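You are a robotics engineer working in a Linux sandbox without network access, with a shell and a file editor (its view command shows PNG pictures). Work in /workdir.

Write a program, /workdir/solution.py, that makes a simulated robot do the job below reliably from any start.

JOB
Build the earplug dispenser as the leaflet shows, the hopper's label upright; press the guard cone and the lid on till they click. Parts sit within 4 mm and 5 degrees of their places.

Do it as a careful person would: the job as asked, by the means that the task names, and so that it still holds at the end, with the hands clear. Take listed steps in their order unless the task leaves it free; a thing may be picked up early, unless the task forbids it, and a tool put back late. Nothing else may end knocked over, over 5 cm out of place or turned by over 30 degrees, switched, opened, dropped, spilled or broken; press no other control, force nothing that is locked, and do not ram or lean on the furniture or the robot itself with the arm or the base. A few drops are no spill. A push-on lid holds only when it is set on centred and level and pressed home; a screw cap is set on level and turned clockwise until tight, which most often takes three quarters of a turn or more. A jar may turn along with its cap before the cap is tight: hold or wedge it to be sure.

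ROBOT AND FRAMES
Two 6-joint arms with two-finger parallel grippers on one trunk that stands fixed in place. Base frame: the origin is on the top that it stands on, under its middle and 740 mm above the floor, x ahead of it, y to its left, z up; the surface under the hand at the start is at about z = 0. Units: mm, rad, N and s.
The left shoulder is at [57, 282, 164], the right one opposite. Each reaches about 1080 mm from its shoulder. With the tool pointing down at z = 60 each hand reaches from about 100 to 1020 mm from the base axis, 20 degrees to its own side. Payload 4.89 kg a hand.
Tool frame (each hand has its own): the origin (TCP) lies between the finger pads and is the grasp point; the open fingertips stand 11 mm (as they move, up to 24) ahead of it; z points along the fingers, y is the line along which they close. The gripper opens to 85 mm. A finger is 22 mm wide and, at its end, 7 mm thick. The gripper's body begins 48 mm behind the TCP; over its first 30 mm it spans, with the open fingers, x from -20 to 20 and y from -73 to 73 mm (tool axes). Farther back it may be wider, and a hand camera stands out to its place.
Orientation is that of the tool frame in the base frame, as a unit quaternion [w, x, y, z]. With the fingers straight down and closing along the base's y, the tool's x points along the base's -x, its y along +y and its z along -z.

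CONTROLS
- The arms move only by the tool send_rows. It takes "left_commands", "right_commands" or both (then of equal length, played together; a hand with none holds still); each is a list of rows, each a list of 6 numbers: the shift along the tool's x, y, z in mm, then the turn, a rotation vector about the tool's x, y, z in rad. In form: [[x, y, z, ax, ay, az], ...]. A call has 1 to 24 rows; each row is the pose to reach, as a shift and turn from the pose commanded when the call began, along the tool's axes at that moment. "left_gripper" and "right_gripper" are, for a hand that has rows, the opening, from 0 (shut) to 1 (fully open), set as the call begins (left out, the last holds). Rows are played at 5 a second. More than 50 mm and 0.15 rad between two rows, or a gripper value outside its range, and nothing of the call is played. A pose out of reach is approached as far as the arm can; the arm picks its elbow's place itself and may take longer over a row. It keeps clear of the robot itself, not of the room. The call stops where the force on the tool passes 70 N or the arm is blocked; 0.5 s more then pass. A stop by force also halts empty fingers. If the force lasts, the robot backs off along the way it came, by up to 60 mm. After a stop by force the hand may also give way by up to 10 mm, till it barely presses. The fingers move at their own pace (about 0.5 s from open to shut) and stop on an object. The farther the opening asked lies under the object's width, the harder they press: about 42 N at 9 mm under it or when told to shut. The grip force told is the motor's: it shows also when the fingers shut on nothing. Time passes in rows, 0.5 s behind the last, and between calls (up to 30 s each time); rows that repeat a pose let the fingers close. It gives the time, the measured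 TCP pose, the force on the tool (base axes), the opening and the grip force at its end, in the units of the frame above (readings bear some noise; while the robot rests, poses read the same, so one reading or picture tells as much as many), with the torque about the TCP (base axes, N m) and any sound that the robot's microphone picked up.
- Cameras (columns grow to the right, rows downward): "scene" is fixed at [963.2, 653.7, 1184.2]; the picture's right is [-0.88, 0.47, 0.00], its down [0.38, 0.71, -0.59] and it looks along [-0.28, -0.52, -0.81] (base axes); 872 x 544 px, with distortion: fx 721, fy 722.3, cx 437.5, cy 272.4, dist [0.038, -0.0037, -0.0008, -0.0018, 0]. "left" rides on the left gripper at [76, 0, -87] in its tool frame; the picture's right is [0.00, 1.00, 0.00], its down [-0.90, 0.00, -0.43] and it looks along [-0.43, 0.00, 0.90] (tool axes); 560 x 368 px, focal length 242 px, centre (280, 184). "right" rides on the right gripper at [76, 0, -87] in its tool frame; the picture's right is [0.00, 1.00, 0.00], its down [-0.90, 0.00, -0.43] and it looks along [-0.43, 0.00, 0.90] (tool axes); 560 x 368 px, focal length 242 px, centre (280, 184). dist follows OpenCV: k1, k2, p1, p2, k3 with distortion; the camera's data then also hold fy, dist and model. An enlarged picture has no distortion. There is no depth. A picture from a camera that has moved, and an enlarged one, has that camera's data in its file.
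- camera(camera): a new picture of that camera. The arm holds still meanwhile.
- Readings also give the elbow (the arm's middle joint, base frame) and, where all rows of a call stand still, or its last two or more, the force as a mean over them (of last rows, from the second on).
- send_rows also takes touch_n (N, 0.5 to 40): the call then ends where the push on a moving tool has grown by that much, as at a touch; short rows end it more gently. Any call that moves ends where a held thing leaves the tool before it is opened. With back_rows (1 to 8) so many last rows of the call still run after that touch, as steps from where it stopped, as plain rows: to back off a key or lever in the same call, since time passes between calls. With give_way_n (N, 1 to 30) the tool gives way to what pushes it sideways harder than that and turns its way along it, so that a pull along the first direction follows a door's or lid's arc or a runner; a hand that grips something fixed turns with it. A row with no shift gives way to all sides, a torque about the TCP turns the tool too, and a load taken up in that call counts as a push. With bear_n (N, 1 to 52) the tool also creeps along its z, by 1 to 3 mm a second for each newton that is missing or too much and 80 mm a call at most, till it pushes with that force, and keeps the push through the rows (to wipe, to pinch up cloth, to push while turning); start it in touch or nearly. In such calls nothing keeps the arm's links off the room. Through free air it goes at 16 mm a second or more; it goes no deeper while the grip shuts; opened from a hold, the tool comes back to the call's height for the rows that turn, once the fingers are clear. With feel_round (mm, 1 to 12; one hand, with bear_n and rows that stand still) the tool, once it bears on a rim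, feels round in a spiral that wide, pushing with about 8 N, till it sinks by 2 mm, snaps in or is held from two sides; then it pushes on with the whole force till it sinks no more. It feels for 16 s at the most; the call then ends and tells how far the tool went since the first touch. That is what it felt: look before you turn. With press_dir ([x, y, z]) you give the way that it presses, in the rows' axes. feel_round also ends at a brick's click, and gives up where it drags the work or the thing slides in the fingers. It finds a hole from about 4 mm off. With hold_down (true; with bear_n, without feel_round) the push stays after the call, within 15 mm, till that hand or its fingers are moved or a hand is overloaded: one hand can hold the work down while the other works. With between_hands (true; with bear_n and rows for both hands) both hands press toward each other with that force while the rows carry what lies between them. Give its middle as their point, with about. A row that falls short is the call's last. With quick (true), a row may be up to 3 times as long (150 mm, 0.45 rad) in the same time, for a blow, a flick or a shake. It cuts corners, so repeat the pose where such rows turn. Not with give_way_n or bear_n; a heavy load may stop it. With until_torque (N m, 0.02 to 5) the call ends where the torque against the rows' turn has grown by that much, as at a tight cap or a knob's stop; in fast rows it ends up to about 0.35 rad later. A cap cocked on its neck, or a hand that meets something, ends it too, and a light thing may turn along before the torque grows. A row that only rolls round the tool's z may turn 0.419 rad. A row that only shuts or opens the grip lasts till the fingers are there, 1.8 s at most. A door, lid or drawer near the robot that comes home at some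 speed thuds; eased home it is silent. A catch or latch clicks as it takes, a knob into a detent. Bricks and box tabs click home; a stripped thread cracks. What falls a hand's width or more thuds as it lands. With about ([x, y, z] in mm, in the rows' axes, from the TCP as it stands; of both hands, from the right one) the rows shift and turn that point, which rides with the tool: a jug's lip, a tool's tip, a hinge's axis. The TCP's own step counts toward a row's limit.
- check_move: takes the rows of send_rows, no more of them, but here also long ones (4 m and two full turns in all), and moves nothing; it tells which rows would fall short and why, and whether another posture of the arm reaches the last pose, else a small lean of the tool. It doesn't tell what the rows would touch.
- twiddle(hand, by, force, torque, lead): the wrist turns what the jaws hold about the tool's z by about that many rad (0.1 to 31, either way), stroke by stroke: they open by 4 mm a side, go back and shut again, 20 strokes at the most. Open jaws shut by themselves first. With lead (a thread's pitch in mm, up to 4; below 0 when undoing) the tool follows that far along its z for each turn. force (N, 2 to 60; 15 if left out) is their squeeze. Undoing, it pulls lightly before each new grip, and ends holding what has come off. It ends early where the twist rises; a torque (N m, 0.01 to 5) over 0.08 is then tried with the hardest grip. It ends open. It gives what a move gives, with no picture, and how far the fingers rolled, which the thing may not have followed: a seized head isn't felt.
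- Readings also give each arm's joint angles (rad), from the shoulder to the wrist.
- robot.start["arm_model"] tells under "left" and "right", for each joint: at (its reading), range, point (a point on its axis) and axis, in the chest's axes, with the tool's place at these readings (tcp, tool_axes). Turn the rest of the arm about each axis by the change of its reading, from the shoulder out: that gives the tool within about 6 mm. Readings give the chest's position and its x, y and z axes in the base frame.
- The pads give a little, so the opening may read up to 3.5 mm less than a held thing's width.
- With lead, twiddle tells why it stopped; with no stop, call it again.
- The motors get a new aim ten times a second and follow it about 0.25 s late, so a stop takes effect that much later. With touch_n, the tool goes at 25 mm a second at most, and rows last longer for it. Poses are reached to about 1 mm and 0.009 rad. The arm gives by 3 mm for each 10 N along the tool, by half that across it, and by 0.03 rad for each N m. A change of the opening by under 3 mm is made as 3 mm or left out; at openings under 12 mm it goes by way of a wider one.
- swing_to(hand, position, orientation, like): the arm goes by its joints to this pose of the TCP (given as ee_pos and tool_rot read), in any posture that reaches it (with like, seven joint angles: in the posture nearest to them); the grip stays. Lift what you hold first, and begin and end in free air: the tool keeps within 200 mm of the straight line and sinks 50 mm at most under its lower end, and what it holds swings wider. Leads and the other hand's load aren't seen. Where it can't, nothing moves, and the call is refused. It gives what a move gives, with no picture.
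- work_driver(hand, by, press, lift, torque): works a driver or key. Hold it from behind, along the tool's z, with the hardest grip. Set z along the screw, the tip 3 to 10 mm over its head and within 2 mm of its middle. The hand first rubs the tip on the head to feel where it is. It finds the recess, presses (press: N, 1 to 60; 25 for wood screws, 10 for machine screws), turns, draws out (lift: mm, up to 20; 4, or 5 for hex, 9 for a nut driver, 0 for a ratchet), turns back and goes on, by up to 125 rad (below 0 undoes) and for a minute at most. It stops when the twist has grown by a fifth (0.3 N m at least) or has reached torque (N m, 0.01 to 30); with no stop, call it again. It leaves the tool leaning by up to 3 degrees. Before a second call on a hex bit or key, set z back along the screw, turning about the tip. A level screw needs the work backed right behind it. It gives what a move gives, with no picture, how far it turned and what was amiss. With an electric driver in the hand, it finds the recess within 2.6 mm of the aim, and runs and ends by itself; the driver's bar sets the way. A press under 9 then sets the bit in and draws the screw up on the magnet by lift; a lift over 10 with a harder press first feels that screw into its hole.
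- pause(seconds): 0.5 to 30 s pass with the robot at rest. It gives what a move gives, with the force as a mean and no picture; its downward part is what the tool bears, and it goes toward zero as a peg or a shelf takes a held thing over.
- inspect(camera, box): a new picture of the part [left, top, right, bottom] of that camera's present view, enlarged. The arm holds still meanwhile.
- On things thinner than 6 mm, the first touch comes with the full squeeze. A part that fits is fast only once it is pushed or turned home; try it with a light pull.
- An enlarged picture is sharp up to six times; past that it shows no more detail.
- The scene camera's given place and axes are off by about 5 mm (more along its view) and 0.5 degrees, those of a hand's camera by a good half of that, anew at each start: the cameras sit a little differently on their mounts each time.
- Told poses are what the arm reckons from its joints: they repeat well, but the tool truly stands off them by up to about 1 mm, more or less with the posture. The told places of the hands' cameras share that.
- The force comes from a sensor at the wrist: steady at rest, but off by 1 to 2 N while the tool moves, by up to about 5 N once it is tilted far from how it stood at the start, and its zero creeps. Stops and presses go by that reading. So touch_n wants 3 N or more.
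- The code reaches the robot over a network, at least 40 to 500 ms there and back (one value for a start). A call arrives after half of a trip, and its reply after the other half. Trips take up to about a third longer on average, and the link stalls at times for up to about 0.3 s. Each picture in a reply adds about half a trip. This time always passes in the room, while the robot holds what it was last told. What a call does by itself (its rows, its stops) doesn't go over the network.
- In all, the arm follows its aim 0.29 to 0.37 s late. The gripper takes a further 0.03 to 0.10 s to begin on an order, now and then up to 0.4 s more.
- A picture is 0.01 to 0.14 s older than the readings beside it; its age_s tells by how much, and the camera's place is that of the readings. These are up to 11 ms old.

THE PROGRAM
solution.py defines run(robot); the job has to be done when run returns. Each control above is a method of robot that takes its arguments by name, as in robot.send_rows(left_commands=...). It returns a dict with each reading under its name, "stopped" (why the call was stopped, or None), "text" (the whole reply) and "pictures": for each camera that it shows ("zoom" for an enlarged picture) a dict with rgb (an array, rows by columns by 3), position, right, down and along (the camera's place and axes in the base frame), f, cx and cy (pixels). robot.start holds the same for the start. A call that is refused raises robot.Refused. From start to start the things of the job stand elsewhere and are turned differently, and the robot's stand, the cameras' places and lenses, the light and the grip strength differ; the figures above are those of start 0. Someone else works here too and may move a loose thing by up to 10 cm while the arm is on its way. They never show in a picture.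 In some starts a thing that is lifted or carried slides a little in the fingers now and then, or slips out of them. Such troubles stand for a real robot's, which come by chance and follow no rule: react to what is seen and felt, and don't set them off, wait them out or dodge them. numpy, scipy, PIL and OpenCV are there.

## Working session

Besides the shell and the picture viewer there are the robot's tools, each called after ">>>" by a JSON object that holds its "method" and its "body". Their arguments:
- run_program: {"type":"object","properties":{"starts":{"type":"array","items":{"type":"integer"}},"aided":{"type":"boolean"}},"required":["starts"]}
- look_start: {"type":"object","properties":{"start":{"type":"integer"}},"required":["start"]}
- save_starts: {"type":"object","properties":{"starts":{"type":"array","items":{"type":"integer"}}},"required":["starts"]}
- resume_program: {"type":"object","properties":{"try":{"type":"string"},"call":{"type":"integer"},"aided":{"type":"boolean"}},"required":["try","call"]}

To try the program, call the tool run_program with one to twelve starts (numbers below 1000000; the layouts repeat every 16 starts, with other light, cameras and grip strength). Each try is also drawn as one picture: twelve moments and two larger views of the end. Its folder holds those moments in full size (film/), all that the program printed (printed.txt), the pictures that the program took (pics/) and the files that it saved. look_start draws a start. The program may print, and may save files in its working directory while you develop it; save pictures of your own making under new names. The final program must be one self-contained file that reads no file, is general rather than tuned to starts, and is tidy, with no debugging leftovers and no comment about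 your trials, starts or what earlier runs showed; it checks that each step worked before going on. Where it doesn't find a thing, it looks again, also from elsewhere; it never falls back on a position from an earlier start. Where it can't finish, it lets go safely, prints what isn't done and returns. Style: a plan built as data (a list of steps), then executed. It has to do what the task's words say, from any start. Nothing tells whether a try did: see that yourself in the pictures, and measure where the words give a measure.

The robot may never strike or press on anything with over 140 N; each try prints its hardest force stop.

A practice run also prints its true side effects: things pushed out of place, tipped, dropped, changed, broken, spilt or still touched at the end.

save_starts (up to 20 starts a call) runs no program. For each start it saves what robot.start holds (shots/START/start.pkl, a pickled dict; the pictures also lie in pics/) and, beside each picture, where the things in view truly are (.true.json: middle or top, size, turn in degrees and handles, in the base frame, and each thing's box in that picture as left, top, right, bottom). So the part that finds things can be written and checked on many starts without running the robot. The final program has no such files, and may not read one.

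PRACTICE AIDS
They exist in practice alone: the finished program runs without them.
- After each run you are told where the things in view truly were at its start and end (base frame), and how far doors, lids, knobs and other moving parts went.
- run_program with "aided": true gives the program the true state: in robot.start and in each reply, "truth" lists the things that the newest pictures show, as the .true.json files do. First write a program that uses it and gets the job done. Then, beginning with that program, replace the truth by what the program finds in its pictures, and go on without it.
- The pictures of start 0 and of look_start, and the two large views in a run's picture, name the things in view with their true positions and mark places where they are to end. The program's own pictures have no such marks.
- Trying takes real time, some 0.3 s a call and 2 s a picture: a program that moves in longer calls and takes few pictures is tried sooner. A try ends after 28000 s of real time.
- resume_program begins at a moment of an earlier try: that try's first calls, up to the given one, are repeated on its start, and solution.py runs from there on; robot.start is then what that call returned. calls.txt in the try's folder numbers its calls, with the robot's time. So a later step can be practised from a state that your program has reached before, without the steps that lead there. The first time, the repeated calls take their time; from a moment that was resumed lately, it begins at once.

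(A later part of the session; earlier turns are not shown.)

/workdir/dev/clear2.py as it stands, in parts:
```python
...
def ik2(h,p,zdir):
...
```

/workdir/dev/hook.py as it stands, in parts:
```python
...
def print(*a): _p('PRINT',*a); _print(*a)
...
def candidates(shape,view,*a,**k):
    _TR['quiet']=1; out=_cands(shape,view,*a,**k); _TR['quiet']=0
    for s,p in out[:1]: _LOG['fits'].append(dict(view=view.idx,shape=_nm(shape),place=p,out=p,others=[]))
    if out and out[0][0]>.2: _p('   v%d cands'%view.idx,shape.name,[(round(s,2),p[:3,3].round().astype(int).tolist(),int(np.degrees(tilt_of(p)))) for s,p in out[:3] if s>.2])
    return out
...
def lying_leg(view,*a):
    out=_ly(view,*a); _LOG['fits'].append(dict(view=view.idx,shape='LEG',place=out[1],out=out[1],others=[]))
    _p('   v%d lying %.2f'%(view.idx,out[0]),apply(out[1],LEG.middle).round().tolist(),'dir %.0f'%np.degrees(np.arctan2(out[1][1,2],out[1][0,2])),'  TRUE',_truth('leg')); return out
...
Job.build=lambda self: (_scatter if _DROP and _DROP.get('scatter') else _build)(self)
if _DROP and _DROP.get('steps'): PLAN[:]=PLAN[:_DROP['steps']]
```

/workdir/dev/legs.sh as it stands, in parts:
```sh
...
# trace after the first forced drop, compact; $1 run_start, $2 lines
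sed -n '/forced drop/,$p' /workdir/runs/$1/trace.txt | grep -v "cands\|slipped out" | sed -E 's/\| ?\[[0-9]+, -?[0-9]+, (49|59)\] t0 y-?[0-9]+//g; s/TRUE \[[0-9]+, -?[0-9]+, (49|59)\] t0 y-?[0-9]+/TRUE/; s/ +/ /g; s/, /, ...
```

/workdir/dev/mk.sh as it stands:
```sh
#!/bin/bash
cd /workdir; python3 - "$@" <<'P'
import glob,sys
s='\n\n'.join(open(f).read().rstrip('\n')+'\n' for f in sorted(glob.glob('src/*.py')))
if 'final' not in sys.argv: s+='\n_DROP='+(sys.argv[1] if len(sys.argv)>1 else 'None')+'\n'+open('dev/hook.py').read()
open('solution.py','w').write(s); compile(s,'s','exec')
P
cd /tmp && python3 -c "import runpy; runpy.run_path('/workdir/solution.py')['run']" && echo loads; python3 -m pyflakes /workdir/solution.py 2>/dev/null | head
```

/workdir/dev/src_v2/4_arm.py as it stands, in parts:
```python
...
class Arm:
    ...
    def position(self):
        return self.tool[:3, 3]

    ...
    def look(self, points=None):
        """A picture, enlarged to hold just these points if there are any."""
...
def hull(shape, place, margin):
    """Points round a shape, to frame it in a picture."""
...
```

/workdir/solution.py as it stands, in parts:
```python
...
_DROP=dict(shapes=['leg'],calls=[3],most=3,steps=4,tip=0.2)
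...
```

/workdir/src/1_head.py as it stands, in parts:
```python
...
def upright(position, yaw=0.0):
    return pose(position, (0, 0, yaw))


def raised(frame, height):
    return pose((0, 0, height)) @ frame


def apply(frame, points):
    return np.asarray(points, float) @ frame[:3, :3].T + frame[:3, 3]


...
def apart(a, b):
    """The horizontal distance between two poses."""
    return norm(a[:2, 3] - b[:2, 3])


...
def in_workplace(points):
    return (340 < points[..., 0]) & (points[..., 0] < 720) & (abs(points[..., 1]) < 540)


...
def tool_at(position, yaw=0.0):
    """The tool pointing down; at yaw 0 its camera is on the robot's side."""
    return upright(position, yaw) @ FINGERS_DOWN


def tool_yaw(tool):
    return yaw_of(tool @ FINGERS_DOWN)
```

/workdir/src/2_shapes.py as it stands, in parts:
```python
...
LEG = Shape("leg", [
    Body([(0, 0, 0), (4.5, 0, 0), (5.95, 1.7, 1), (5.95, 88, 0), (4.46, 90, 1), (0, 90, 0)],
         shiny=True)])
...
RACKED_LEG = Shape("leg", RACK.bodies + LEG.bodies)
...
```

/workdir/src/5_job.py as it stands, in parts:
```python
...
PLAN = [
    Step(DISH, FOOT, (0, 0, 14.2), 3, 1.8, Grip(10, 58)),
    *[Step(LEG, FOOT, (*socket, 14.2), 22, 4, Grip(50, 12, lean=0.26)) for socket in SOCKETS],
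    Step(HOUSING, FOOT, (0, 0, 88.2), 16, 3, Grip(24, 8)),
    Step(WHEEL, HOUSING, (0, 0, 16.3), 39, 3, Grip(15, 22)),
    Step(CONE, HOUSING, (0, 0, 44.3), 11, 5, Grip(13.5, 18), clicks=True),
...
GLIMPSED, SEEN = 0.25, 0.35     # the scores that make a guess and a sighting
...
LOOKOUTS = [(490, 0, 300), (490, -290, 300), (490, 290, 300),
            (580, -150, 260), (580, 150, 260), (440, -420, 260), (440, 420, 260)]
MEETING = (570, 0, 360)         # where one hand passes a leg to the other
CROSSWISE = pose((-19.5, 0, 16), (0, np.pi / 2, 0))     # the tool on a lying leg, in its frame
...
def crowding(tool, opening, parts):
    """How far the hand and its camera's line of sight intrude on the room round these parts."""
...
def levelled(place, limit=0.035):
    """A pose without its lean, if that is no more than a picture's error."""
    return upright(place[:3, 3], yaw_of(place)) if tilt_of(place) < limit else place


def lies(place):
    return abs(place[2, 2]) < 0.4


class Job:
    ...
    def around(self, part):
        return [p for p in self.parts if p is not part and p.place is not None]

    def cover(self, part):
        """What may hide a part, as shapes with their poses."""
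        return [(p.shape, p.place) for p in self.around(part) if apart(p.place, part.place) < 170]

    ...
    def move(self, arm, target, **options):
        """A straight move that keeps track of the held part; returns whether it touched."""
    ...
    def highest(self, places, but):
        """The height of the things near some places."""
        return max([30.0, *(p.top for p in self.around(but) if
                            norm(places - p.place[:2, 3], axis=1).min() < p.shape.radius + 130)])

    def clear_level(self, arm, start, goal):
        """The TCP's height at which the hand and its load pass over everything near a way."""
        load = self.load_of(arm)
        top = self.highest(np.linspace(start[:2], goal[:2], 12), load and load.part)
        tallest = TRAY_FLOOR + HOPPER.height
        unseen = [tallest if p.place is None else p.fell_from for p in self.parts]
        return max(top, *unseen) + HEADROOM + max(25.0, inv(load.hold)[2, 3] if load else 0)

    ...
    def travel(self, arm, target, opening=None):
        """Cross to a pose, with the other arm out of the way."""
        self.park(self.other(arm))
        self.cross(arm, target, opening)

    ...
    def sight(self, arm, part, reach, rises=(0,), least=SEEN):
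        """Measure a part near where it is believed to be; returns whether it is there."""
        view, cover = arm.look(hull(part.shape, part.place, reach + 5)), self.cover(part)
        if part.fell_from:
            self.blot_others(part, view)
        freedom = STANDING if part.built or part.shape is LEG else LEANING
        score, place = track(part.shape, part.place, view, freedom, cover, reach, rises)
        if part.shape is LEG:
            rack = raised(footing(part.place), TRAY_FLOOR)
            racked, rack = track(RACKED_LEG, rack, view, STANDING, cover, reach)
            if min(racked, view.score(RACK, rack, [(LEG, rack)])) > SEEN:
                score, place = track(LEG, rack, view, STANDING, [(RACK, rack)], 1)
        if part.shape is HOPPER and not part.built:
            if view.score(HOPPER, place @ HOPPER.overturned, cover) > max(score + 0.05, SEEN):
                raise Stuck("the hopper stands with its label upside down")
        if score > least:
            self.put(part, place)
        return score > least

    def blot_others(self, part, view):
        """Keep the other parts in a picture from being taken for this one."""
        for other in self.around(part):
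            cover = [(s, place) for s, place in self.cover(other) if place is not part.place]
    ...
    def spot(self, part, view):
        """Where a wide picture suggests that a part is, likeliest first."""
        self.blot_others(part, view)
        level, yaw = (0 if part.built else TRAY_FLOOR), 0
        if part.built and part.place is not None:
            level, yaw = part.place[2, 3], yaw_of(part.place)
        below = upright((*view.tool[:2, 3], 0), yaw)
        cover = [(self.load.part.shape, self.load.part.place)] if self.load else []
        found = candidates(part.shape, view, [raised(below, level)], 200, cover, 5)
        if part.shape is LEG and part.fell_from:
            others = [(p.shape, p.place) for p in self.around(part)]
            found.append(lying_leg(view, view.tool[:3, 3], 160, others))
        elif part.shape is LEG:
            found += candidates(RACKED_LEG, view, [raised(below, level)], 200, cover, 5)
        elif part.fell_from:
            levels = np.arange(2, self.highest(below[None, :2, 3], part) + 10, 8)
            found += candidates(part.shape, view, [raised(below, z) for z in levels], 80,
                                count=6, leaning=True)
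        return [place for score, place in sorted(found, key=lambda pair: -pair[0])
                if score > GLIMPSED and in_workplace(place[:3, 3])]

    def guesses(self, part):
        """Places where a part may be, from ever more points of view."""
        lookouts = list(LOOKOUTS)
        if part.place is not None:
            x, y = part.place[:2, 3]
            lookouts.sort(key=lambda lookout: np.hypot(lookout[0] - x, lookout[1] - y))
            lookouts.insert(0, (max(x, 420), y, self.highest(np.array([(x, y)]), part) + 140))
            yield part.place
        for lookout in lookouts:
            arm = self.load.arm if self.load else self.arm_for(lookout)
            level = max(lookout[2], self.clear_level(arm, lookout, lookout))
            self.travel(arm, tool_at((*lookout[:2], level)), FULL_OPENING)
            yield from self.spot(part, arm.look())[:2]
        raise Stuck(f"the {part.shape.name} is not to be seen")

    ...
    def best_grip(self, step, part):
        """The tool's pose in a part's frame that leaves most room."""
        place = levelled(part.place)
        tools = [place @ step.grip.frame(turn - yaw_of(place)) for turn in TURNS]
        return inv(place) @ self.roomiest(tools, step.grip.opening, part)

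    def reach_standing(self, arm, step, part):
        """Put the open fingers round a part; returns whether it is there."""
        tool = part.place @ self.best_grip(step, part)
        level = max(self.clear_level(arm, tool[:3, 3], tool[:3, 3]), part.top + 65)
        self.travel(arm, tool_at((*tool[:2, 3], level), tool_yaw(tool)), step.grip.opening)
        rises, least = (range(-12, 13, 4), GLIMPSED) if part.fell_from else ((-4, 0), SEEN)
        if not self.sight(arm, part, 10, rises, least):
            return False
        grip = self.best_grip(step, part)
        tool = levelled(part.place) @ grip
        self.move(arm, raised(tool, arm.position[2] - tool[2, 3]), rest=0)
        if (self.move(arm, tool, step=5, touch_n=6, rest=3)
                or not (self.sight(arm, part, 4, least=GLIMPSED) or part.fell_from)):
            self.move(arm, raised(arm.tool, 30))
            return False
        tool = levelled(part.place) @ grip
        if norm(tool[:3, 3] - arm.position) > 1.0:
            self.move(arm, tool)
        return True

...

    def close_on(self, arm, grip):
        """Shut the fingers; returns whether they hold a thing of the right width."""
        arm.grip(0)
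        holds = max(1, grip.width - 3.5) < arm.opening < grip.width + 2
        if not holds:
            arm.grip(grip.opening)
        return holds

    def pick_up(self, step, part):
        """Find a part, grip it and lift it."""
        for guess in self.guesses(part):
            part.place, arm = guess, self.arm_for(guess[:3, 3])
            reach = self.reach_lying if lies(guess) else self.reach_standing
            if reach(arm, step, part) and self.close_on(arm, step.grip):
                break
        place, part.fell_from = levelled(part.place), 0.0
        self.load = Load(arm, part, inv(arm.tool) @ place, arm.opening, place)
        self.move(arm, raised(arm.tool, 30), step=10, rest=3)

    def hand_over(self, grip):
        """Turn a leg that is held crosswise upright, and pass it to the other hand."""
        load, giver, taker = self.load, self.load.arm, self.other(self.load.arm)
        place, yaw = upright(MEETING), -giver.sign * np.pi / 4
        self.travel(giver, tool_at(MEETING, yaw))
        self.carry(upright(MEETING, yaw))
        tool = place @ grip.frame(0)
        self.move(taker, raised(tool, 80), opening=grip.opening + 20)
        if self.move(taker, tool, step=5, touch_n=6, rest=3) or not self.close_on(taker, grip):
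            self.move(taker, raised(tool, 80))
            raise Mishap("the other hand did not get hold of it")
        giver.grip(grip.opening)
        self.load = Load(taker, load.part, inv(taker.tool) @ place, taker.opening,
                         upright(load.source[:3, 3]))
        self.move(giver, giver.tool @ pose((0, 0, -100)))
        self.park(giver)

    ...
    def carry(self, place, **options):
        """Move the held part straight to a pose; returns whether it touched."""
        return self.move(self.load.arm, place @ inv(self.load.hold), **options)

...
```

```bash
cd /workdir && for s in 22 26 27 28; do echo "## $s"; sed -n '/forced drop/,$p' runs/030_start$s/trace.txt | grep -E "! |lying|closed|PRINT|==" | grep -v "slipped out" | sed -E 's/\| ?\[[0-9]+, -?[0-9]+, (49|59)\] t(0|1|180|179) y-?[0-9]+//g; s/\[[0-9]+, -?[0-9]+, (49|59)\] t(0|1|180|179) y-?[0-9]+//; s/ +/ /g; s/, /,/g; s/; the commanded.*//' | cut -c1-130 | head -34; done
```

```text
## 22
 126 #56 ! forced drop at [517.0,81.0,191.0] row 9 of 11
 126 #56 ! now leg | [617,167,6] t90 y66
 134 #57 ! send_rows heard: thud
 147 #64 v20 lying 0.51 [609.0,166.0,6.0] dir 155 TRUE | [617,167,6] t90 y66
 152 #66 v21 lying 0.59 [615.0,168.0,6.0] dir 155 TRUE | [617,167,6] t90 y66
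 176 #73 closed 12.0 for 12
 197 #80 closed 12.0 for 12
 237 #98 == leg
 252 #105 closed 11.6 for 12
 256 #111 ! forced drop at [538.0,-147.0,201.0] row 4 of 13
 256 #111 ! now leg | [501,-155,10] t90 y99 
 272 #118 v31 lying 0.52 [504.0,-153.0,6.0] dir 10 TRUE | [501,-155,10] t90 y99 
 276 #120 v32 lying 0.59 [504.0,-155.0,6.0] dir 10 TRUE | [501,-155,10] t90 y99 
 298 #127 closed 12.0 for 12
 320 #134 closed 12.0 for 12
 363 #153 == leg
 379 #160 closed 12.0 for 12
 384 #166 ! forced drop at [561.0,-230.0,201.0] row 3 of 12
 384 #166 ! now leg [860,-200,-734] t90 y-85 
 391 #167 ! send_rows heard: thud,thud
 399 #173 v42 lying 0.20 [444.0,-206.0,6.0] dir 172 TRUE [860,-200,-734] t90 y-85 
 410 #179 v45 lying 0.23 [476.0,4.0,6.0] dir 7 TRUE [860,-200,-734] t90 y-85 
 421 #185 v48 lying 0.21 [434.0,-288.0,6.0] dir 162 TRUE [860,-200,-734] t90 y-85 
 432 #190 ! send_rows the right forearm leant on something,up to 38 N
 432 #190 ! send_rows stopped in row 11 (right hand): the arm was blocked (forearm on something outside)
 434 #191 PRINT The leg: the right arm met something.
 440 #195 v52 lying 0.27 [460.0,4.0,6.0] dir 165 TRUE [860,-200,-734] t90 y-85 
 451 #201 v55 lying 0.23 [476.0,4.0,6.0] dir 7 TRUE [860,-200,-734] t90 y-85 
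 462 #208 v58 lying 0.21 [610.0,-108.0,6.0] dir 165 TRUE [860,-200,-734] t90 y-85 
 474 #214 v61 lying 0.21 [563.0,216.0,6.0] dir 17 TRUE [860,-200,-734] t90 y-85 
 491 #221 ! send_rows the right forearm leant on something,up to 33 N
 491 #221 ! send_rows stopped in row 7 (right hand): the arm was blocked (forearm on something outside)
 493 #222 PRINT The leg: the right arm met something.
 501 #227 v65 lying 0.22 [429.0,120.0,6.0] dir 41 TRUE [860,-200,-734] t90 y-85 
## 26
 131 #56 ! forced drop at [590.0,-246.0,189.0] row 3 of 11
 131 #56 ! now leg | [590,-221,10] t90 y-100 
 147 #63 v20 lying 0.42 [584.0,-220.0,6.0] dir 165 TRUE | [590,-221,10] t90 y-100 
 151 #65 v21 lying 0.48 [586.0,-222.0,6.0] dir 168 TRUE | [590,-221,10] t90 y-100 
 175 #72 closed 11.5 for 12
 197 #79 closed 12.0 for 12
 239 #97 == leg
 257 #105 closed 12.0 for 12
 262 #111 ! forced drop at [595.0,-124.0,201.0] row 9 of 11
 262 #111 ! now leg [639,-144,6] t90 y131 
 270 #112 ! send_rows heard: thud
 279 #118 v31 lying 0.54 [632.0,-147.0,6.0] dir 45 TRUE [639,-144,6] t90 y131 
 284 #120 v32 lying 0.48 [634.0,-149.0,6.0] dir 48 TRUE [639,-144,6] t90 y131 
 308 #127 closed 0.0 for 12
 319 #133 v34 lying 0.53 [637.0,-147.0,6.0] dir 45 TRUE [641,-145,6] t90 y131 
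 324 #135 v35 lying 0.56 [637.0,-149.0,6.0] dir 45 TRUE [641,-145,6] t90 y131 
 348 #142 closed 0.0 for 12
 362 #149 v37 lying 0.47 [634.0,-144.0,6.0] dir 45 TRUE [641,-145,6] t90 y131 
 372 #152 v38 lying 0.53 [636.0,-150.0,6.0] dir 45 TRUE [641,-145,6] t90 y131 
 395 #159 closed 0.0 for 12
 411 #167 v40 lying 0.57 [630.0,-154.0,6.0] dir 45 TRUE [641,-146,6] t90 y131 
 416 #169 v41 lying 0.54 [636.0,-150.0,6.0] dir 45 TRUE [641,-146,6] t90 y131 
 440 #176 closed 0.0 for 12
 456 #184 v43 lying 0.19 [570.0,24.0,6.0] dir 21 TRUE [641,-146,6] t90 y131 
 469 #191 v46 lying 0.33 [462.0,-394.0,6.0] dir 168 TRUE [641,-146,6] t90 y131 
 476 #195 v48 lying 0.34 [454.0,-392.0,6.0] dir 162 TRUE [641,-146,6] t90 y131 
 501 #205 v49 lying 0.20 [424.0,132.0,6.0] dir 162 TRUE [641,-146,6] t90 y131 
 516 #212 v52 lying 0.23 [662.0,330.0,6.0] dir 0 TRUE [641,-146,6] t90 y131 
 523 #216 PRINT The build is not finished: the leg is not to be seen.
 527 #217 PRINT Not put in: leg,leg.
## 27
 125 #57 ! forced drop at [596.0,-319.0,190.0] row 1 of 13
 125 #57 ! now leg | [598,-339,30] t90 y9 
 132 #58 ! send_rows heard: thud
 141 #64 v20 lying 0.51 [602.0,-338.0,6.0] dir 100 TRUE | [598,-339,30] t90 y9 
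 144 #66 v21 lying 0.54 [602.0,-342.0,6.0] dir 100 TRUE | [598,-339,30] t90 y9 
 150 #70 v23 lying 0.28 [512.0,-98.0,6.0] dir 172 TRUE | [598,-339,30] t90 y9 
 158 #74 v25 lying 0.18 [518.0,-96.0,6.0] dir 175 TRUE | [598,-339,30] t90 y9 
 162 #76 v26 lying 0.34 [439.0,-366.0,6.0] dir 144 TRUE | [598,-339,30] t90 y9 
 174 #82 v29 lying 0.27 [481.0,-361.0,6.0] dir 107 TRUE | [598,-339,30] t90 y9 
 182 #86 v31 lying 0.26 [453.0,-371.0,6.0] dir 0 TRUE | [598,-339,30] t90 y9 
 206 #96 v32 lying 0.22 [574.0,-184.0,6.0] dir 158 TRUE | [598,-339,30] t90 y9 
 216 #102 v35 lying 0.23 [538.0,34.0,6.0] dir 165 TRUE | [598,-339,30] t90 y9 
 227 #108 v38 lying 0.22 [429.0,157.0,6.0] dir 172 TRUE | [598,-339,30] t90 y9 
 239 #114 v41 lying 0.35 [663.0,332.0,6.0] dir 89 TRUE | [598,-339,30] t90 y9 
 244 #116 v42 lying 0.25 [635.0,388.0,6.0] dir 0 TRUE | [598,-339,30] t90 y9 
 266 #123 closed 2.7 for 12
 272 #127 PRINT The build is not finished: the leg is not to be seen.
 275 #128 PRINT Not put in: leg,leg,leg.
## 28
 127 #56 ! forced drop at [592.0,-160.0,190.0] row 4 of 12
 127 #56 ! now leg | [511,-222,10] t90 y-121 
 134 #57 ! send_rows heard: thud
 143 #63 v20 lying 0.38 [506.0,-219.0,6.0] dir 151 TRUE | [511,-222,10] t90 y-121 
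 162 #70 closed 11.9 for 12
 189 #85 == leg
 204 #92 closed 11.9 for 12
 208 #98 ! forced drop at [606.0,-284.0,201.0] row 2 of 13
 208 #98 ! now leg [566,-284,10] t90 y90 | [511,-222,10] t90 y-121 
 215 #99 ! send_rows heard: thud
 223 #105 v32 lying 0.52 [511.0,-224.0,6.0] dir 151 TRUE [566,-284,10] t90 y90 | [511,-222,10] t90 y-121 
 228 #107 v33 lying 0.53 [509.0,-224.0,6.0] dir 151 TRUE [566,-284,10] t90 y90 | [511,-222,10] t90 y-121 
 251 #114 closed 0.0 for 12
 261 #120 v35 lying 0.45 [508.0,-226.0,6.0] dir 155 TRUE [566,-284,10] t90 y90 | [510,-226,10] t90 y-116 
 266 #122 v36 lying 0.49 [508.0,-226.0,6.0] dir 155 TRUE [566,-284,10] t90 y90 | [510,-226,10] t90 y-116 
 289 #129 closed 10.9 for 12
 290 #130 ! send_rows stopped in row 5 (right hand): the held thing left the tool
 296 #134 v37 lying 0.39 [506.0,-226.0,6.0] dir 158 TRUE [566,-284,10] t90 y90 | [512,-227,10] t90 y-113 
 316 #141 closed 0.0 for 12
 323 #145 v38 lying 0.55 [514.0,-210.0,6.0] dir 158 TRUE [566,-284,10] t90 y90 | [519,-211,10] t90 y68 
 328 #147 v39 lying 0.47 [514.0,-210.0,6.0] dir 158 TRUE [566,-284,10] t90 y90 | [519,-211,10] t90 y68 
 348 #154 closed 11.9 for 12
 371 #161 closed 11.9 for 12
 414 #180 == leg
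 514 #233 PRINT The build is not finished: the leg is not to be seen.
 518 #234 PRINT Not put in: leg.
```

```bash
cd /workdir && awk '$2>="#185" && $2<="#192" && length($2)==4' runs/030_start22/trace.txt | sed -E 's/ +/ /g; s/, /,/g; s/TRUE.*//' | cut -c1-260; awk '$2>="#214" && $2<="#222" && length($2)==4' runs/030_start22/trace.txt | sed -E 's/ +/ /g; s/, /,/g; s/TRUE.*//' | cut -c1-260; grep -c leant runs/030_start*/trace.txt
```

```text
 421 #185 v48 cands leg [(0.39,[433,-290,4],0),(0.31,[555,-194,4],0),(0.28,[551,-243,4],0)]
 421 #185 v48 lying 0.21 [434.0,-288.0,6.0] dir 162 
 425 #187 v49 leg 0.25 [438.7,-295.8,12.0] t[0.0,0.0] y0.0 moved 11.2 
 425 #187 v49 leg 0.12 [436.9,-295.5,4.0] t[-0.0,-0.0] y-0.0 moved 6.4 
 428 #189 v50 leg 0.09 [563.5,-196.4,8.0] t[0.0,0.0] y0.0 moved 9.3 
 428 #189 v50 leg 0.03 [547.7,-201.0,4.0] t[0.0,-0.0] y-0.0 moved 10.1 
 432 #190 ! send_rows the right forearm leant on something,up to 38 N
 432 #190 ! send_rows stopped in row 11 (right hand): the arm was blocked (forearm on something outside); the commanded pose is now the measured one
 434 #191 PRINT The leg: the right arm met something.
 474 #214 v61 cands leg [(0.33,[555,-139,4],0),(0.3,[385,205,4],0),(0.28,[550,-187,4],0)]
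 474 #214 v61 lying 0.21 [563.0,216.0,6.0] dir 17 
 479 #216 v62 leg 0.05 [560.5,-131.8,0.0] t[0.0,-0.0] y0.0 moved 10.1 
 479 #216 v62 leg 0.02 [563.4,-147.1,4.0] t[-0.0,0.0] y-0.0 moved 11.3 
 485 #219 v63 leg 0.23 [385.7,207.2,-0.0] t[-0.0,0.0] y-0.0 moved 4.7 
 485 #219 v63 leg 0.27 [383.7,207.5,4.0] t[0.0,-0.0] y-0.0 moved 3.0 
 491 #221 ! send_rows the right forearm leant on something,up to 33 N
 491 #221 ! send_rows stopped in row 7 (right hand): the arm was blocked (forearm on something outside); the commanded pose is now the measured one
 493 #222 PRINT The leg: the right arm met something.
runs/030_start21/trace.txt:0
runs/030_start22/trace.txt:4
runs/030_start23/trace.txt:0
runs/030_start26/trace.txt:0
runs/030_start27/trace.txt:0
runs/030_start28/trace.txt:0
```

```bash
cd /workdir && ls runs/030_start22/film; python3 - <<'P'
from PIL import Image
import glob
fs=sorted(glob.glob('/workdir/runs/030_start22/film/*.png'))
a=Image.open(glob.glob('/workdir/shots/6/pics/000_scene.png')[0]).convert('RGB'); b=Image.open(fs[8]).convert('RGB').resize(a.size)
import numpy as np
im=np.hstack([np.asarray(a),np.asarray(b)]); Image.fromarray((255*(im/255.)**.6).astype('u1')).save('/workdir/view/a.png')
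P
```

```text
00_0s.png
01_29s.png
02_62s.png
03_101s.png
04_126s.png
05_162s.png
06_207s.png
07_263s.png
08_336s.png
09_445s.png
10_553s.png
11_666s.png
```

View /workdir/view/a.png

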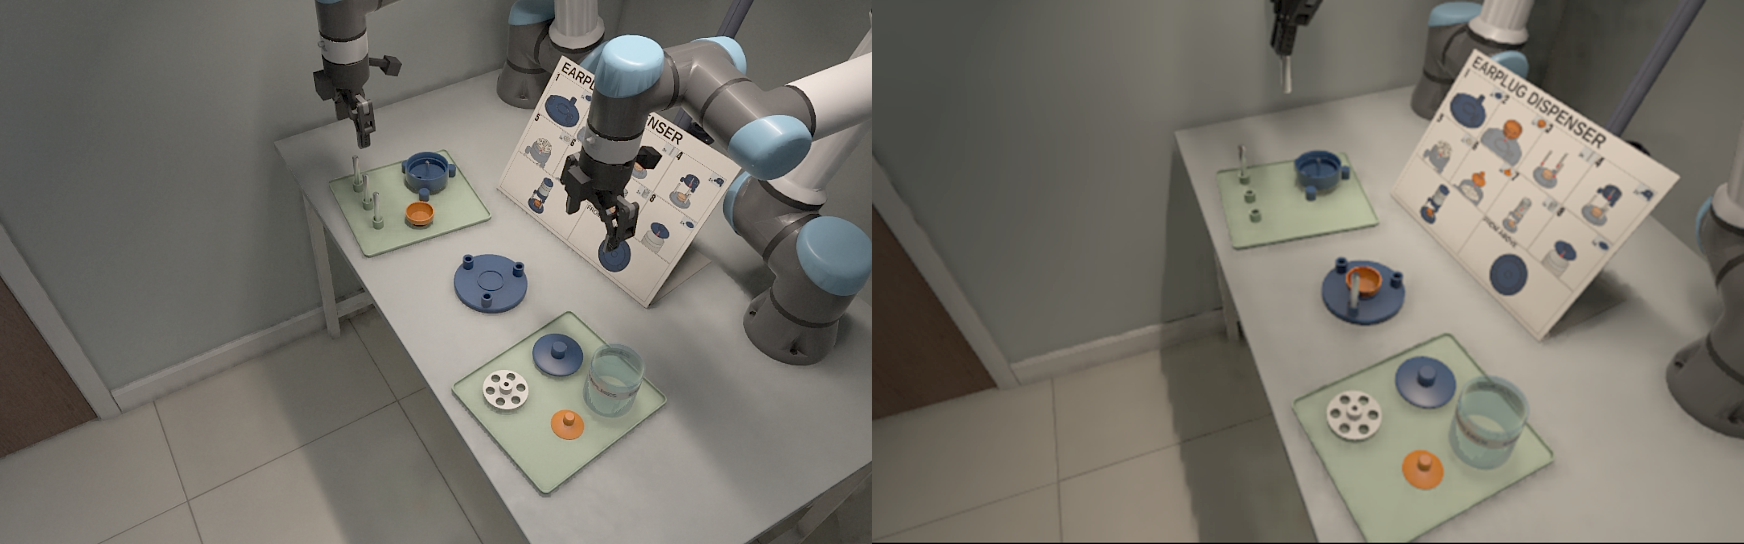

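```bash
cd /workdir && cat > dev/wall.py <<'P'
import json,numpy as np
exec(open('dev/clear2.py').read().split("print(ik2")[0])
j=json.load(open('shots/6/pics/000_scene.json'))
def bp(u,v,z):
    d=np.array(j['along'])+(u-j['cx'])/j['f']*np.array(j['right'])+(v-j['cy'])/j['f']*np.array(j['down']); p=np.array(j['position']); return (p+d*(z-p[2])/d[2]).round()
print('table corner',bp(275,143,0),'side edge',bp(495,72,0),'front',bp(520,520,0))
print('wall foot',bp(120,418,-740),bp(325,315,-740))
for p in [(440,-420,260),(560,-420,260),(490,-300,300),(600,-290,300),(578,-292,78),(437,-243,146)]:
    q1,q2,a,b=ik2('right',p,[0,0,-1.]); u=np.array([np.cos(q1),np.sin(q1),0]); n=np.array([-np.sin(q1),np.cos(q1),0])
    print(p,'elbow',(b-131*n).round(),'wrist1',(np.array(p)+[0,0,242]-100*u-133*n).round())
P
python3 dev/wall.py
```

```text
table corner [ 670. -546.    0.] side edge [  70. -540.    0.] front [675. 478.   0.]
wall foot [1265. -545. -740.] [ 615. -599. -740.]
(440, -420, 260) elbow [ -60. -368.  569.] wrist1 [ 300. -510.  502.]
(560, -420, 260) elbow [  62. -413.  589.] wrist1 [ 428. -522.  502.]
(490, -300, 300) elbow [  -3. -411.  584.] wrist1 [ 386. -430.  542.]
(600, -290, 300) elbow [ 110. -413.  586.] wrist1 [ 499. -422.  542.]
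(578, -292, 78) elbow [ 177. -414.  573.] wrist1 [ 477. -424.  320.]
(437, -243, 146) elbow [  16. -418.  587.] wrist1 [ 353. -387.  388.]
```

```bash
cd /workdir && python3 - <<'P'
f='src/5_job.py'; s=open(f).read()
def rep(a,b):
    global s
    assert s.count(a)==1,a
    s=s.replace(a,b)
rep("(440, -420, 260), (440, 420, 260)]","(600, -290, 300), (600, 290, 300)]")
rep("(max(x, 420), y,","(max(x, 470), y,")
old=s[s.index("        if part.shape is LEG and part.fell_from:\n            others"):s.index("    def guesses(self, part):")]
rep(old,'''        if part.shape is LEG:
            others = [(p.shape, p.place) for p in self.around(part)]
            found.append(lying_leg(view, view.tool[:3, 3], 160, others))
            if not part.fell_from:
                found += candidates(RACKED_LEG, view, [raised(below, level)], 200, cover, 5)
        elif part.fell_from:
            levels = np.arange(2, self.highest(below[None, :2, 3], part) + 10, 8)
            found += candidates(part.shape, view, [raised(below, z) for z in levels], 80,
                                count=6, leaning=True)
        twins = [p.place for p in self.around(part) if p.shape is part.shape]
        return [place for score, place in sorted(found, key=lambda pair: -pair[0])
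                if score > GLIMPSED and in_workplace(place[:3, 3])
                and all(apart(place, twin) > 10 for twin in twins)]

''')
old=s[s.index("    def reach_standing(self"):s.index("    def close_on(self")]
rep(old,'''    def grip_standing(self, arm, step, part):
        """Grip a part from above; returns whether it was there."""
        tool = part.place @ self.best_grip(step, part)
        level = max(self.clear_level(arm, tool[:3, 3], tool[:3, 3]), part.top + 65)
        self.travel(arm, tool_at((*tool[:2, 3], level), tool_yaw(tool)), step.grip.opening)
        rises, least = (range(-12, 13, 4), GLIMPSED) if part.fell_from else ((-4, 0), SEEN)
        if not self.sight(arm, part, 10, rises, least):
            return False
        grip = self.best_grip(step, part)
        tool = levelled(part.place) @ grip
        self.move(arm, raised(tool, arm.position[2] - tool[2, 3]), rest=0)
        if (self.move(arm, tool, step=5, touch_n=6, rest=3)
                or not (self.sight(arm, part, 4, least=GLIMPSED) or part.fell_from)):
            self.move(arm, raised(arm.tool, 30))
            return False
        tool = levelled(part.place) @ grip
        if norm(tool[:3, 3] - arm.position) > 1.0:
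            self.move(arm, tool)
        return self.close_on(arm, step.grip)

    def grip_lying(self, arm, step, part):
        """Grip a lying leg by one of its ends; returns whether that worked."""
        middle = apply(part.place, LEG.middle)
        level = self.clear_level(arm, middle, middle)
        lookout = tool_at((middle[0] + 30, middle[1], level))
        self.travel(arm, lookout, step.grip.opening)
        view = arm.look(hull(LEG, part.place, 60))
        score, place = lying_leg(view, middle, 30, self.cover(part))
        ends = [place, place @ LEG.overturned] if score > GLIMPSED else []
        for end in sorted(ends, key=lambda end: abs(tool_yaw(end @ CROSSWISE))):
            tool = end @ CROSSWISE
            if crowding(raised(tool, 12), 0, self.around(part)):
                continue
            self.move(arm, raised(tool, level - tool[2, 3]), opening=step.grip.width + 14)
            if not self.move(arm, raised(tool, 20), step=5, touch_n=6):
                self.move(arm, raised(tool, -5), step=1.5, touch_n=4)
                self.move(arm, raised(arm.tool, 2))
                if self.close_on(arm, step.grip):
                    part.place = raised(end, arm.position[2] - tool[2, 3])
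                    return True
            self.move(arm, raised(tool, level - tool[2, 3]), rest=0)
            self.move(arm, lookout)
        return False

''')
rep('''            reach = self.reach_lying if lies(guess) else self.reach_standing
            if reach(arm, step, part) and self.close_on(arm, step.grip):
''','''            if (self.grip_lying if lies(guess) else self.grip_standing)(arm, step, part):
''')
rep("self.travel(giver, tool_at(MEETING, yaw))","self.travel(giver, tool_at(MEETING))")
rep("        place, yaw = upright(MEETING), -giver.sign * np.pi / 4\n","        place = upright(MEETING)\n")
rep("self.carry(upright(MEETING, yaw))","self.carry(upright(MEETING, -giver.sign * np.pi / 4))")
open(f,'w').write(s)
f='dev/hook.py'; s=open(f).read()
rep("if _DROP and _DROP.get('steps'): PLAN[:]=PLAN[:_DROP['steps']]","""if _DROP and _DROP.get('steps'):
    _carry=Job.carry_out
    Job.carry_out=lambda self,step,part: _carry(self,step,part) if self.parts.index(part)<=_DROP['steps'] else None""")
open(f,'w').write(s)
P
cat > dev/lg.sh <<'P'
#!/bin/bash
# leg-drop digest: $1 run, $2 lines a start
for d in /workdir/runs/$1_start*; do echo "## $(basename $d)"; sed -n '/forced drop/,$p' $d/trace.txt | grep -E "! |lying|closed|PRINT|is_home" | grep -v "slipped out\|forced drop\|thud" | sed -E 's/\| ?\[[0-9]+, -?[0-9]+, (49|59)\] t(0|1|2|180|179|178) y-?[0-9]+//g; s/\[[0-9]+, -?[0-9]+, (49|59)\] t(0|1|2|180|179|178) y-?[0-9]+//; s/ +/ /g; s/, /,/g; s/; the commanded.*//; s/^ [0-9]+ //; s/\.0//g; s/(is_home [A-Za-z]+).*/\1/' | awk '!/lying 0\.[012]/' | cut -c1-100 | head -${2:-24}; done
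P
chmod +x dev/lg.sh; dev/mk.sh "dict(shapes=['leg'],calls=[3],most=3,steps=4,tip=0.2)"
```

```text
loads
```

>>> {"method": "run_program", "body": {"starts": [21,22,26,28,29], "aided": true}}

```text
start 21: the program ran to its end; ended at 307 s after 113 calls; force stops 0; side effects: none; picture: runs/031_start21/film.png
truly, at the start (base frame, mm): dispenser foot middle [505.0, -35.0, 18.0], turned -3.0 degrees; dispenser leg middle [604.0, -367.0, 49.0], turned 84.0 degrees; dispenser leg middle [610.0, -307.0, 49.0], turned 84.0 degrees; dispenser leg middle [616.0, -247.0, 49.0], turned 84.0 degrees; catch dish middle [533.0, -222.0, 16.0], turned 84.0 degrees; wheel housing middle [453.0, -317.0, 32.0], turned 84.0 degrees; metering wheel middle [575.0, 170.0, 18.0], turned 72.0 degrees; clear hopper middle [500.0, 331.0, 52.0], turned 158.0 degrees; guard cone middle [590.0, 282.0, 18.0], turned -102.0 degrees; hopper lid middle [461.0, 207.0, 21.0], turned 72.0 degrees; hopper tray middle [526.0, 244.0, 6.0], turned 72.0 degrees; leg tray middle [527.0, -284.0, 12.0], turned 84.0 degrees; leaflet middle [219.0, 49.0, 133.0], turned 91.0 degrees
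truly, at the end (base frame, mm): dispenser foot middle [505.0, -35.0, 18.0], turned -3.0 degrees; dispenser leg middle [604.0, -367.0, 49.0], turned 84.0 degrees; dispenser leg middle [485.0, 17.0, 20.0], turned -124.0 degrees; dispenser leg middle [616.0, -247.0, 49.0], turned 84.0 degrees; catch dish middle [505.0, -36.0, 26.0], turned 110.0 degrees; wheel housing middle [453.0, -317.0, 32.0], turned 84.0 degrees; metering wheel middle [575.0, 170.0, 18.0], turned 72.0 degrees; clear hopper middle [500.0, 331.0, 52.0], turned 158.0 degrees; guard cone middle [590.0, 282.0, 18.0], turned -102.0 degrees; hopper lid middle [461.0, 207.0, 21.0], turned 72.0 degrees; leg tray middle [527.0, -284.0, 12.0], turned 84.0 degrees; hopper tray middle [526.0, 244.0, 6.0], turned 72.0 degrees; leaflet middle [219.0, 49.0, 133.0], turned 91.0 degrees
The leg: it slipped out of the fingers.
The build is not finished: the leg is not to be seen.
Not put in: leg, leg, leg, wheel housing, metering wheel, guard cone, hopper, lid.

start 22: the program ran to its end; ended at 532 s after 209 calls; force stops 0; side effects: none; picture: runs/031_start22/film.png
truly, at the start (base frame, mm): dispenser foot middle [471.0, 70.0, 18.0], turned 80.0 degrees; dispenser leg middle [578.0, -292.0, 49.0], turned 84.0 degrees; dispenser leg middle [584.0, -233.0, 49.0], turned 84.0 degrees; dispenser leg middle [590.0, -173.0, 49.0], turned 84.0 degrees; catch dish middle [507.0, -148.0, 16.0], turned 84.0 degrees; wheel housing middle [427.0, -243.0, 32.0], turned 84.0 degrees; metering wheel middle [577.0, 286.0, 18.0], turned 98.0 degrees; clear hopper middle [429.0, 374.0, 52.0], turned 98.0 degrees; guard cone middle [520.0, 385.0, 18.0], turned -71.0 degrees; hopper lid middle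 [458.0, 269.0, 21.0], turned 98.0 degrees; leg tray middle [501.0, -210.0, 12.0], turned 84.0 degrees; hopper tray middle [500.0, 331.0, 6.0], turned 98.0 degrees; leaflet middle [189.0, 37.0, 133.0], turned 99.0 degrees
truly, at the end (base frame, mm): dispenser foot middle [471.0, 70.0, 18.0], turned 80.0 degrees; dispenser leg middle [491.0, 17.0, 59.0], turned -164.0 degrees; dispenser leg middle [416.0, 79.0, 59.0], turned 169.0 degrees; dispenser leg middle [507.0, 112.0, 59.0], turned 55.0 degrees; catch dish middle [471.0, 70.0, 26.0], turned 74.0 degrees; wheel housing middle [426.0, -243.0, 32.0], turned 84.0 degrees; metering wheel middle [577.0, 286.0, 18.0], turned 98.0 degrees; clear hopper middle [429.0, 374.0, 52.0], turned 98.0 degrees; guard cone middle [520.0, 385.0, 18.0], turned -71.0 degrees; hopper lid middle [458.0, 269.0, 21.0], turned 98.0 degrees; hopper tray middle [500.0, 331.0, 6.0], turned 98.0 degrees; leg tray middle [501.0, -210.0, 12.0], turned 84.0 degrees; leaflet middle [193.0, 34.0, 133.0], turned 99.0 degrees
The leg: it slipped out of the fingers.
The leg: it slipped out of the fingers.
The leg: it slipped out of the fingers.
Not put in: wheel housing, metering wheel, guard cone, hopper, lid.

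start 26: the program ran to its end; ended at 314 s after 109 calls; force stops 0; side effects: none; picture: runs/031_start26/film.png
truly, at the start (base frame, mm): dispenser foot middle [595.0, -38.0, 18.0], turned 177.0 degrees; dispenser leg middle [605.0, -375.0, 49.0], turned 94.0 degrees; dispenser leg middle [602.0, -315.0, 49.0], turned 94.0 degrees; dispenser leg middle [598.0, -255.0, 49.0], turned 94.0 degrees; catch dish middle [512.0, -243.0, 16.0], turned 94.0 degrees; wheel housing middle [448.0, -349.0, 32.0], turned 94.0 degrees; metering wheel middle [597.0, 158.0, 18.0], turned 79.0 degrees; clear hopper middle [516.0, 306.0, 52.0], turned -141.0 degrees; guard cone middle [618.0, 266.0, 18.0], turned 79.0 degrees; hopper lid middle [479.0, 180.0, 21.0], turned 79.0 degrees; leg tray middle [516.0, -305.0, 12.0], turned 94.0 degrees; hopper tray middle [539.0, 225.0, 6.0], turned 79.0 degrees; leaflet middle [224.0, -101.0, 133.0], turned 83.0 degrees
truly, at the end (base frame, mm): dispenser foot middle [595.0, -37.0, 18.0], turned 177.0 degrees; dispenser leg middle [605.0, -375.0, 49.0], turned 94.0 degrees; dispenser leg middle [602.0, -221.0, 10.0], turned -95.0 degrees; dispenser leg middle [598.0, -255.0, 49.0], turned 94.0 degrees; catch dish middle [595.0, -37.0, 26.0], turned 51.0 degrees; wheel housing middle [452.0, -340.0, 32.0], turned 94.0 degrees; metering wheel middle [597.0, 158.0, 18.0], turned 79.0 degrees; clear hopper middle [516.0, 306.0, 52.0], turned -141.0 degrees; guard cone middle [618.0, 266.0, 18.0], turned 79.0 degrees; hopper lid middle [479.0, 180.0, 21.0], turned 79.0 degrees; leg tray middle [516.0, -305.0, 12.0], turned 94.0 degrees; hopper tray middle [539.0, 225.0, 6.0], turned 79.0 degrees; leaflet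 middle [224.0, -101.0, 133.0], turned 83.0 degrees
The leg: it slipped out of the fingers.
The build is not finished: the leg is not to be seen.
Not put in: leg, leg, leg, wheel housing, metering wheel, guard cone, hopper, lid.

start 28: the program ran to its end; ended at 715 s after 257 calls; force stops 0; side effects: none; picture: runs/031_start28/film.png
truly, at the start (base frame, mm): dispenser foot middle [505.0, 12.0, 18.0], turned -147.0 degrees; dispenser leg middle [620.0, -315.0, 49.0], turned 92.0 degrees; dispenser leg middle [618.0, -255.0, 49.0], turned 92.0 degrees; dispenser leg middle [616.0, -195.0, 49.0], turned 92.0 degrees; catch dish middle [530.0, -181.0, 16.0], turned 92.0 degrees; wheel housing middle [464.0, -286.0, 32.0], turned 92.0 degrees; metering wheel middle [596.0, 247.0, 18.0], turned 95.0 degrees; clear hopper middle [498.0, 355.0, 52.0], turned 104.0 degrees; guard cone middle [600.0, 353.0, 18.0], turned 101.0 degrees; hopper lid middle [477.0, 236.0, 21.0], turned 95.0 degrees; hopper tray middle [522.0, 296.0, 6.0], turned 95.0 degrees; leg tray middle [533.0, -243.0, 12.0], turned 92.0 degrees; leaflet middle [230.0, -71.0, 133.0], turned 82.0 degrees
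truly, at the end (base frame, mm): dispenser foot middle [505.0, 11.0, 18.0], turned -147.0 degrees; dispenser leg middle [566.0, -284.0, 10.0], turned 90.0 degrees; dispenser leg middle [530.0, 61.0, 59.0], turned 52.0 degrees; dispenser leg middle [616.0, -195.0, 49.0], turned 92.0 degrees; catch dish middle [505.0, 11.0, 26.0], turned 85.0 degrees; wheel housing middle [464.0, -286.0, 32.0], turned 92.0 degrees; metering wheel middle [600.0, 240.0, 18.0], turned 91.0 degrees; clear hopper middle [508.0, 354.0, 52.0], turned 101.0 degrees; guard cone middle [609.0, 345.0, 18.0], turned 98.0 degrees; hopper lid middle [480.0, 236.0, 21.0], turned 91.0 degrees; hopper tray middle [529.0, 293.0, 6.0], turned 91.0 degrees; leg tray middle [533.0, -243.0, 12.0], turned 92.0 degrees; leaflet middle [231.0, -71.0, 133.0], turned 82.0 degrees
The leg: it slipped out of the fingers.
The leg: it slipped out of the fingers.
The build is not finished: the leg is not to be seen.
Not put in: leg, leg, wheel housing, metering wheel, guard cone, hopper, lid.

start 29: the program ran to its end; ended at 617 s after 207 calls; force stops 0; side effects: none; picture: runs/031_start29/film.png
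truly, at the start (base frame, mm): dispenser foot middle [523.0, -95.0, 18.0], turned -108.0 degrees; dispenser leg middle [613.0, -416.0, 49.0], turned 86.0 degrees; dispenser leg middle [617.0, -356.0, 49.0], turned 86.0 degrees; dispenser leg middle [622.0, -296.0, 49.0], turned 86.0 degrees; catch dish middle [538.0, -273.0, 16.0], turned 86.0 degrees; wheel housing middle [460.0, -369.0, 32.0], turned 86.0 degrees; metering wheel middle [590.0, 140.0, 18.0], turned 99.0 degrees; clear hopper middle [491.0, 254.0, 52.0], turned -172.0 degrees; guard cone middle [574.0, 249.0, 18.0], turned 99.0 degrees; hopper lid middle [472.0, 121.0, 21.0], turned 99.0 degrees; hopper tray middle [513.0, 184.0, 6.0], turned 99.0 degrees; leg tray middle [534.0, -335.0, 12.0], turned 86.0 degrees; leaflet middle [199.0, -21.0, 133.0], turned 79.0 degrees
truly, at the end (base frame, mm): dispenser foot middle [523.0, -95.0, 18.0], turned -108.0 degrees; dispenser leg middle [511.0, -40.0, 59.0], turned -160.0 degrees; dispenser leg middle [576.0, -112.0, 59.0], turned 163.0 degrees; dispenser leg middle [482.0, -132.0, 59.0], turned 74.0 degrees; catch dish middle [523.0, -95.0, 26.0], turned 117.0 degrees; wheel housing middle [460.0, -369.0, 32.0], turned 86.0 degrees; metering wheel middle [590.0, 140.0, 18.0], turned 99.0 degrees; clear hopper middle [491.0, 254.0, 52.0], turned -172.0 degrees; guard cone middle [574.0, 249.0, 18.0], turned 99.0 degrees; hopper lid middle [472.0, 121.0, 21.0], turned 99.0 degrees; leg tray middle [534.0, -335.0, 12.0], turned 86.0 degrees; hopper tray middle [513.0, 184.0, 6.0], turned 99.0 degrees; leaflet middle [221.0, -23.0, 133.0], turned 84.0 degrees
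The leg: it slipped out of the fingers.
The leg: it slipped out of the fingers.
The leg: it slipped out of the fingers.
Not put in: wheel housing, metering wheel, guard cone, hopper, lid.
```

```bash
cd /workdir && dev/lg.sh 031 22
```

```text
## 031_start21
#56 ! now leg | [485,17,20] t90 y-124 
#64 v20 lying 0.39 [478,21,6] dir 141 TRUE | [485,17,20] t90 y-124 
#66 v21 lying 0.42 [478,21,6] dir 144 TRUE | [485,17,20] t90 y-124 
#72 v23 lying 0.32 [480,22,6] dir 144 TRUE | [485,17,20] t90 y-124 
#74 v24 lying 0.45 [478,22,6] dir 141 TRUE | [485,17,20] t90 y-124 
#76 v25 lying 0.30 [472,26,6] dir 134 TRUE | [485,17,20] t90 y-124 
#78 v26 lying 0.46 [478,22,6] dir 141 TRUE | [485,17,20] t90 y-124 
#92 closed 0 for 12
#108 v37 lying 0.30 [526,-99,6] dir 21 TRUE | [485,17,20] t90 y-124 
#112 PRINT The build is not finished: the leg is not to be seen.
#113 PRINT Not put in: leg,leg,leg,wheel housing,metering wheel,guard cone,hopper,lid.
## 031_start22
#57 ! now leg | [631,154,6] t90 y59
#65 v20 lying 0.57 [625,155,6] dir 151 TRUE | [631,154,6] t90 y59
#67 v21 lying 0.59 [631,157,6] dir 148 TRUE | [631,154,6] t90 y59
#73 closed 11.6 for 12
#80 closed 12 for 12
#93 is_home True
#105 closed 11.6 for 12
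#111 ! now leg | [501,-156,10] t90 y100 
#118 v31 lying 0.52 [504,-154,6] dir 10 TRUE | [501,-156,10] t90 y100 
#120 v32 lying 0.57 [502,-156,6] dir 10 TRUE | [501,-156,10] t90 y100 
#126 closed 11.6 for 12
#133 closed 12 for 12
#147 is_home True
#160 closed 12 for 12
#166 ! now leg [576,-188,10] t90 y81 
#173 v42 lying 0.40 [577,-188,6] dir 172 TRUE [576,-188,10] t90 y81 
#175 v43 lying 0.44 [577,-188,6] dir 172 TRUE [576,-188,10] t90 y81 
#181 closed 11.6 for 12
#188 closed 12 for 12
#202 is_home True
#209 PRINT Not put in: wheel housing,metering wheel,guard cone,hopper,lid.
## 031_start26
#57 ! now leg | [602,-221,10] t90 y-95 
#64 v20 lying 0.54 [597,-221,6] dir 175 TRUE | [602,-221,10] t90 y-95 
#66 v21 lying 0.52 [607,-221,6] dir 175 TRUE | [602,-221,10] t90 y-95 
#68 v22 lying 0.63 [600,-222,6] dir 175 TRUE | [602,-221,10] t90 y-95 
#70 v23 lying 0.56 [606,-222,6] dir 175 TRUE | [602,-221,10] t90 y-95 
#74 v25 lying 0.38 [597,-216,6] dir 175 TRUE | [602,-221,10] t90 y-95 
#76 v26 lying 0.54 [605,-222,6] dir 175 TRUE | [602,-221,10] t90 y-95 
#80 v28 lying 0.57 [600,-221,6] dir 175 TRUE | [602,-221,10] t90 y-95 
#82 v29 lying 0.54 [602,-221,6] dir 175 TRUE | [602,-221,10] t90 y-95 
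#89 closed 7.9 for 12
#94 v32 lying 0.31 [610,-222,6] dir 0 TRUE | [602,-221,10] t90 y-95 
#97 v33 lying 0.57 [604,-222,6] dir 175 TRUE | [602,-221,10] t90 y-95 
#108 PRINT The build is not finished: the leg is not to be seen.
#109 PRINT Not put in: leg,leg,leg,wheel housing,metering wheel,guard cone,hopper,lid.
## 031_start28
#56 ! now leg | [524,-207,10] t90 y-119 
#63 v20 lying 0.49 [525,-206,6] dir 148 TRUE | [524,-207,10] t90 y-119 
#65 v21 lying 0.54 [523,-208,6] dir 151 TRUE | [524,-207,10] t90 y-119 
#71 closed 11.6 for 12
#78 closed 11.6 for 12
#91 is_home True
#104 closed 11.9 for 12
#110 ! now leg [566,-284,10] t90 y90 
#120 closed 0 for 12
#124 v32 lying 0.57 [566,-286,6] dir 0 TRUE [566,-284,10] t90 y90 
#126 v33 lying 0.56 [570,-286,6] dir 0 TRUE [566,-284,10] t90 y90 
#138 closed 0 for 12
#149 closed 0 for 12
#153 v36 lying 0.53 [568,-283,6] dir 3 TRUE [566,-284,10] t90 y90 
#155 v37 lying 0.52 [572,-285,6] dir 0 TRUE [566,-284,10] t90 y90 
#168 closed 0 for 12
#176 v39 lying 0.51 [572,-285,6] dir 0 TRUE [566,-284,10] t90 y90 
#178 v40 lying 0.61 [568,-287,6] dir 0 TRUE [566,-284,10] t90 y90 
#191 closed 0 for 12
#199 v42 lying 0.47 [564,-282,6] dir 0 TRUE [566,-284,10] t90 y90 
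#201 v43 lying 0.54 [572,-286,6] dir 0 TRUE [566,-284,10] t90 y90 
#214 closed 0 for 12
## 031_start29
#57 ! now leg [583,-388,10] t90 y162 
#64 v20 lying 0.52 [582,-385,6] dir 72 TRUE [583,-388,10] t90 y162 
#66 v21 lying 0.47 [582,-389,6] dir 69 TRUE [583,-388,10] t90 y162 
#72 closed 11.6 for 12
#79 closed 12 for 12
#92 is_home True
#105 closed 12 for 12
#111 ! now leg | [613,-241,15] t83 y135
#118 v31 lying 0.51 [613,-239,6] dir 69 TRUE | [613,-241,15] t83 y135
#120 v32 lying 0.47 [615,-237,6] dir 65 TRUE | [613,-241,15] t83 y135
#126 closed 11.6 for 12
#133 closed 11.6 for 12
#147 is_home True
#159 closed 12 for 12
#165 ! now leg | [594,-317,10] t90 y95 
#172 v42 lying 0.39 [598,-317,6] dir 3 TRUE | [594,-317,10] t90 y95 
#174 v43 lying 0.43 [600,-317,6] dir 7 TRUE | [594,-317,10] t90 y95 
#180 closed 12 for 12
#187 closed 12 for 12
#201 is_home True
#207 PRINT Not put in: wheel housing,metering wheel,guard cone,hopper,lid.
```

```bash
cd /workdir && dev/mk.sh "dict(shapes=['catch dish','metering wheel','hopper'],calls=[2,3,3,4],most=3)"
```

```text
loads
```

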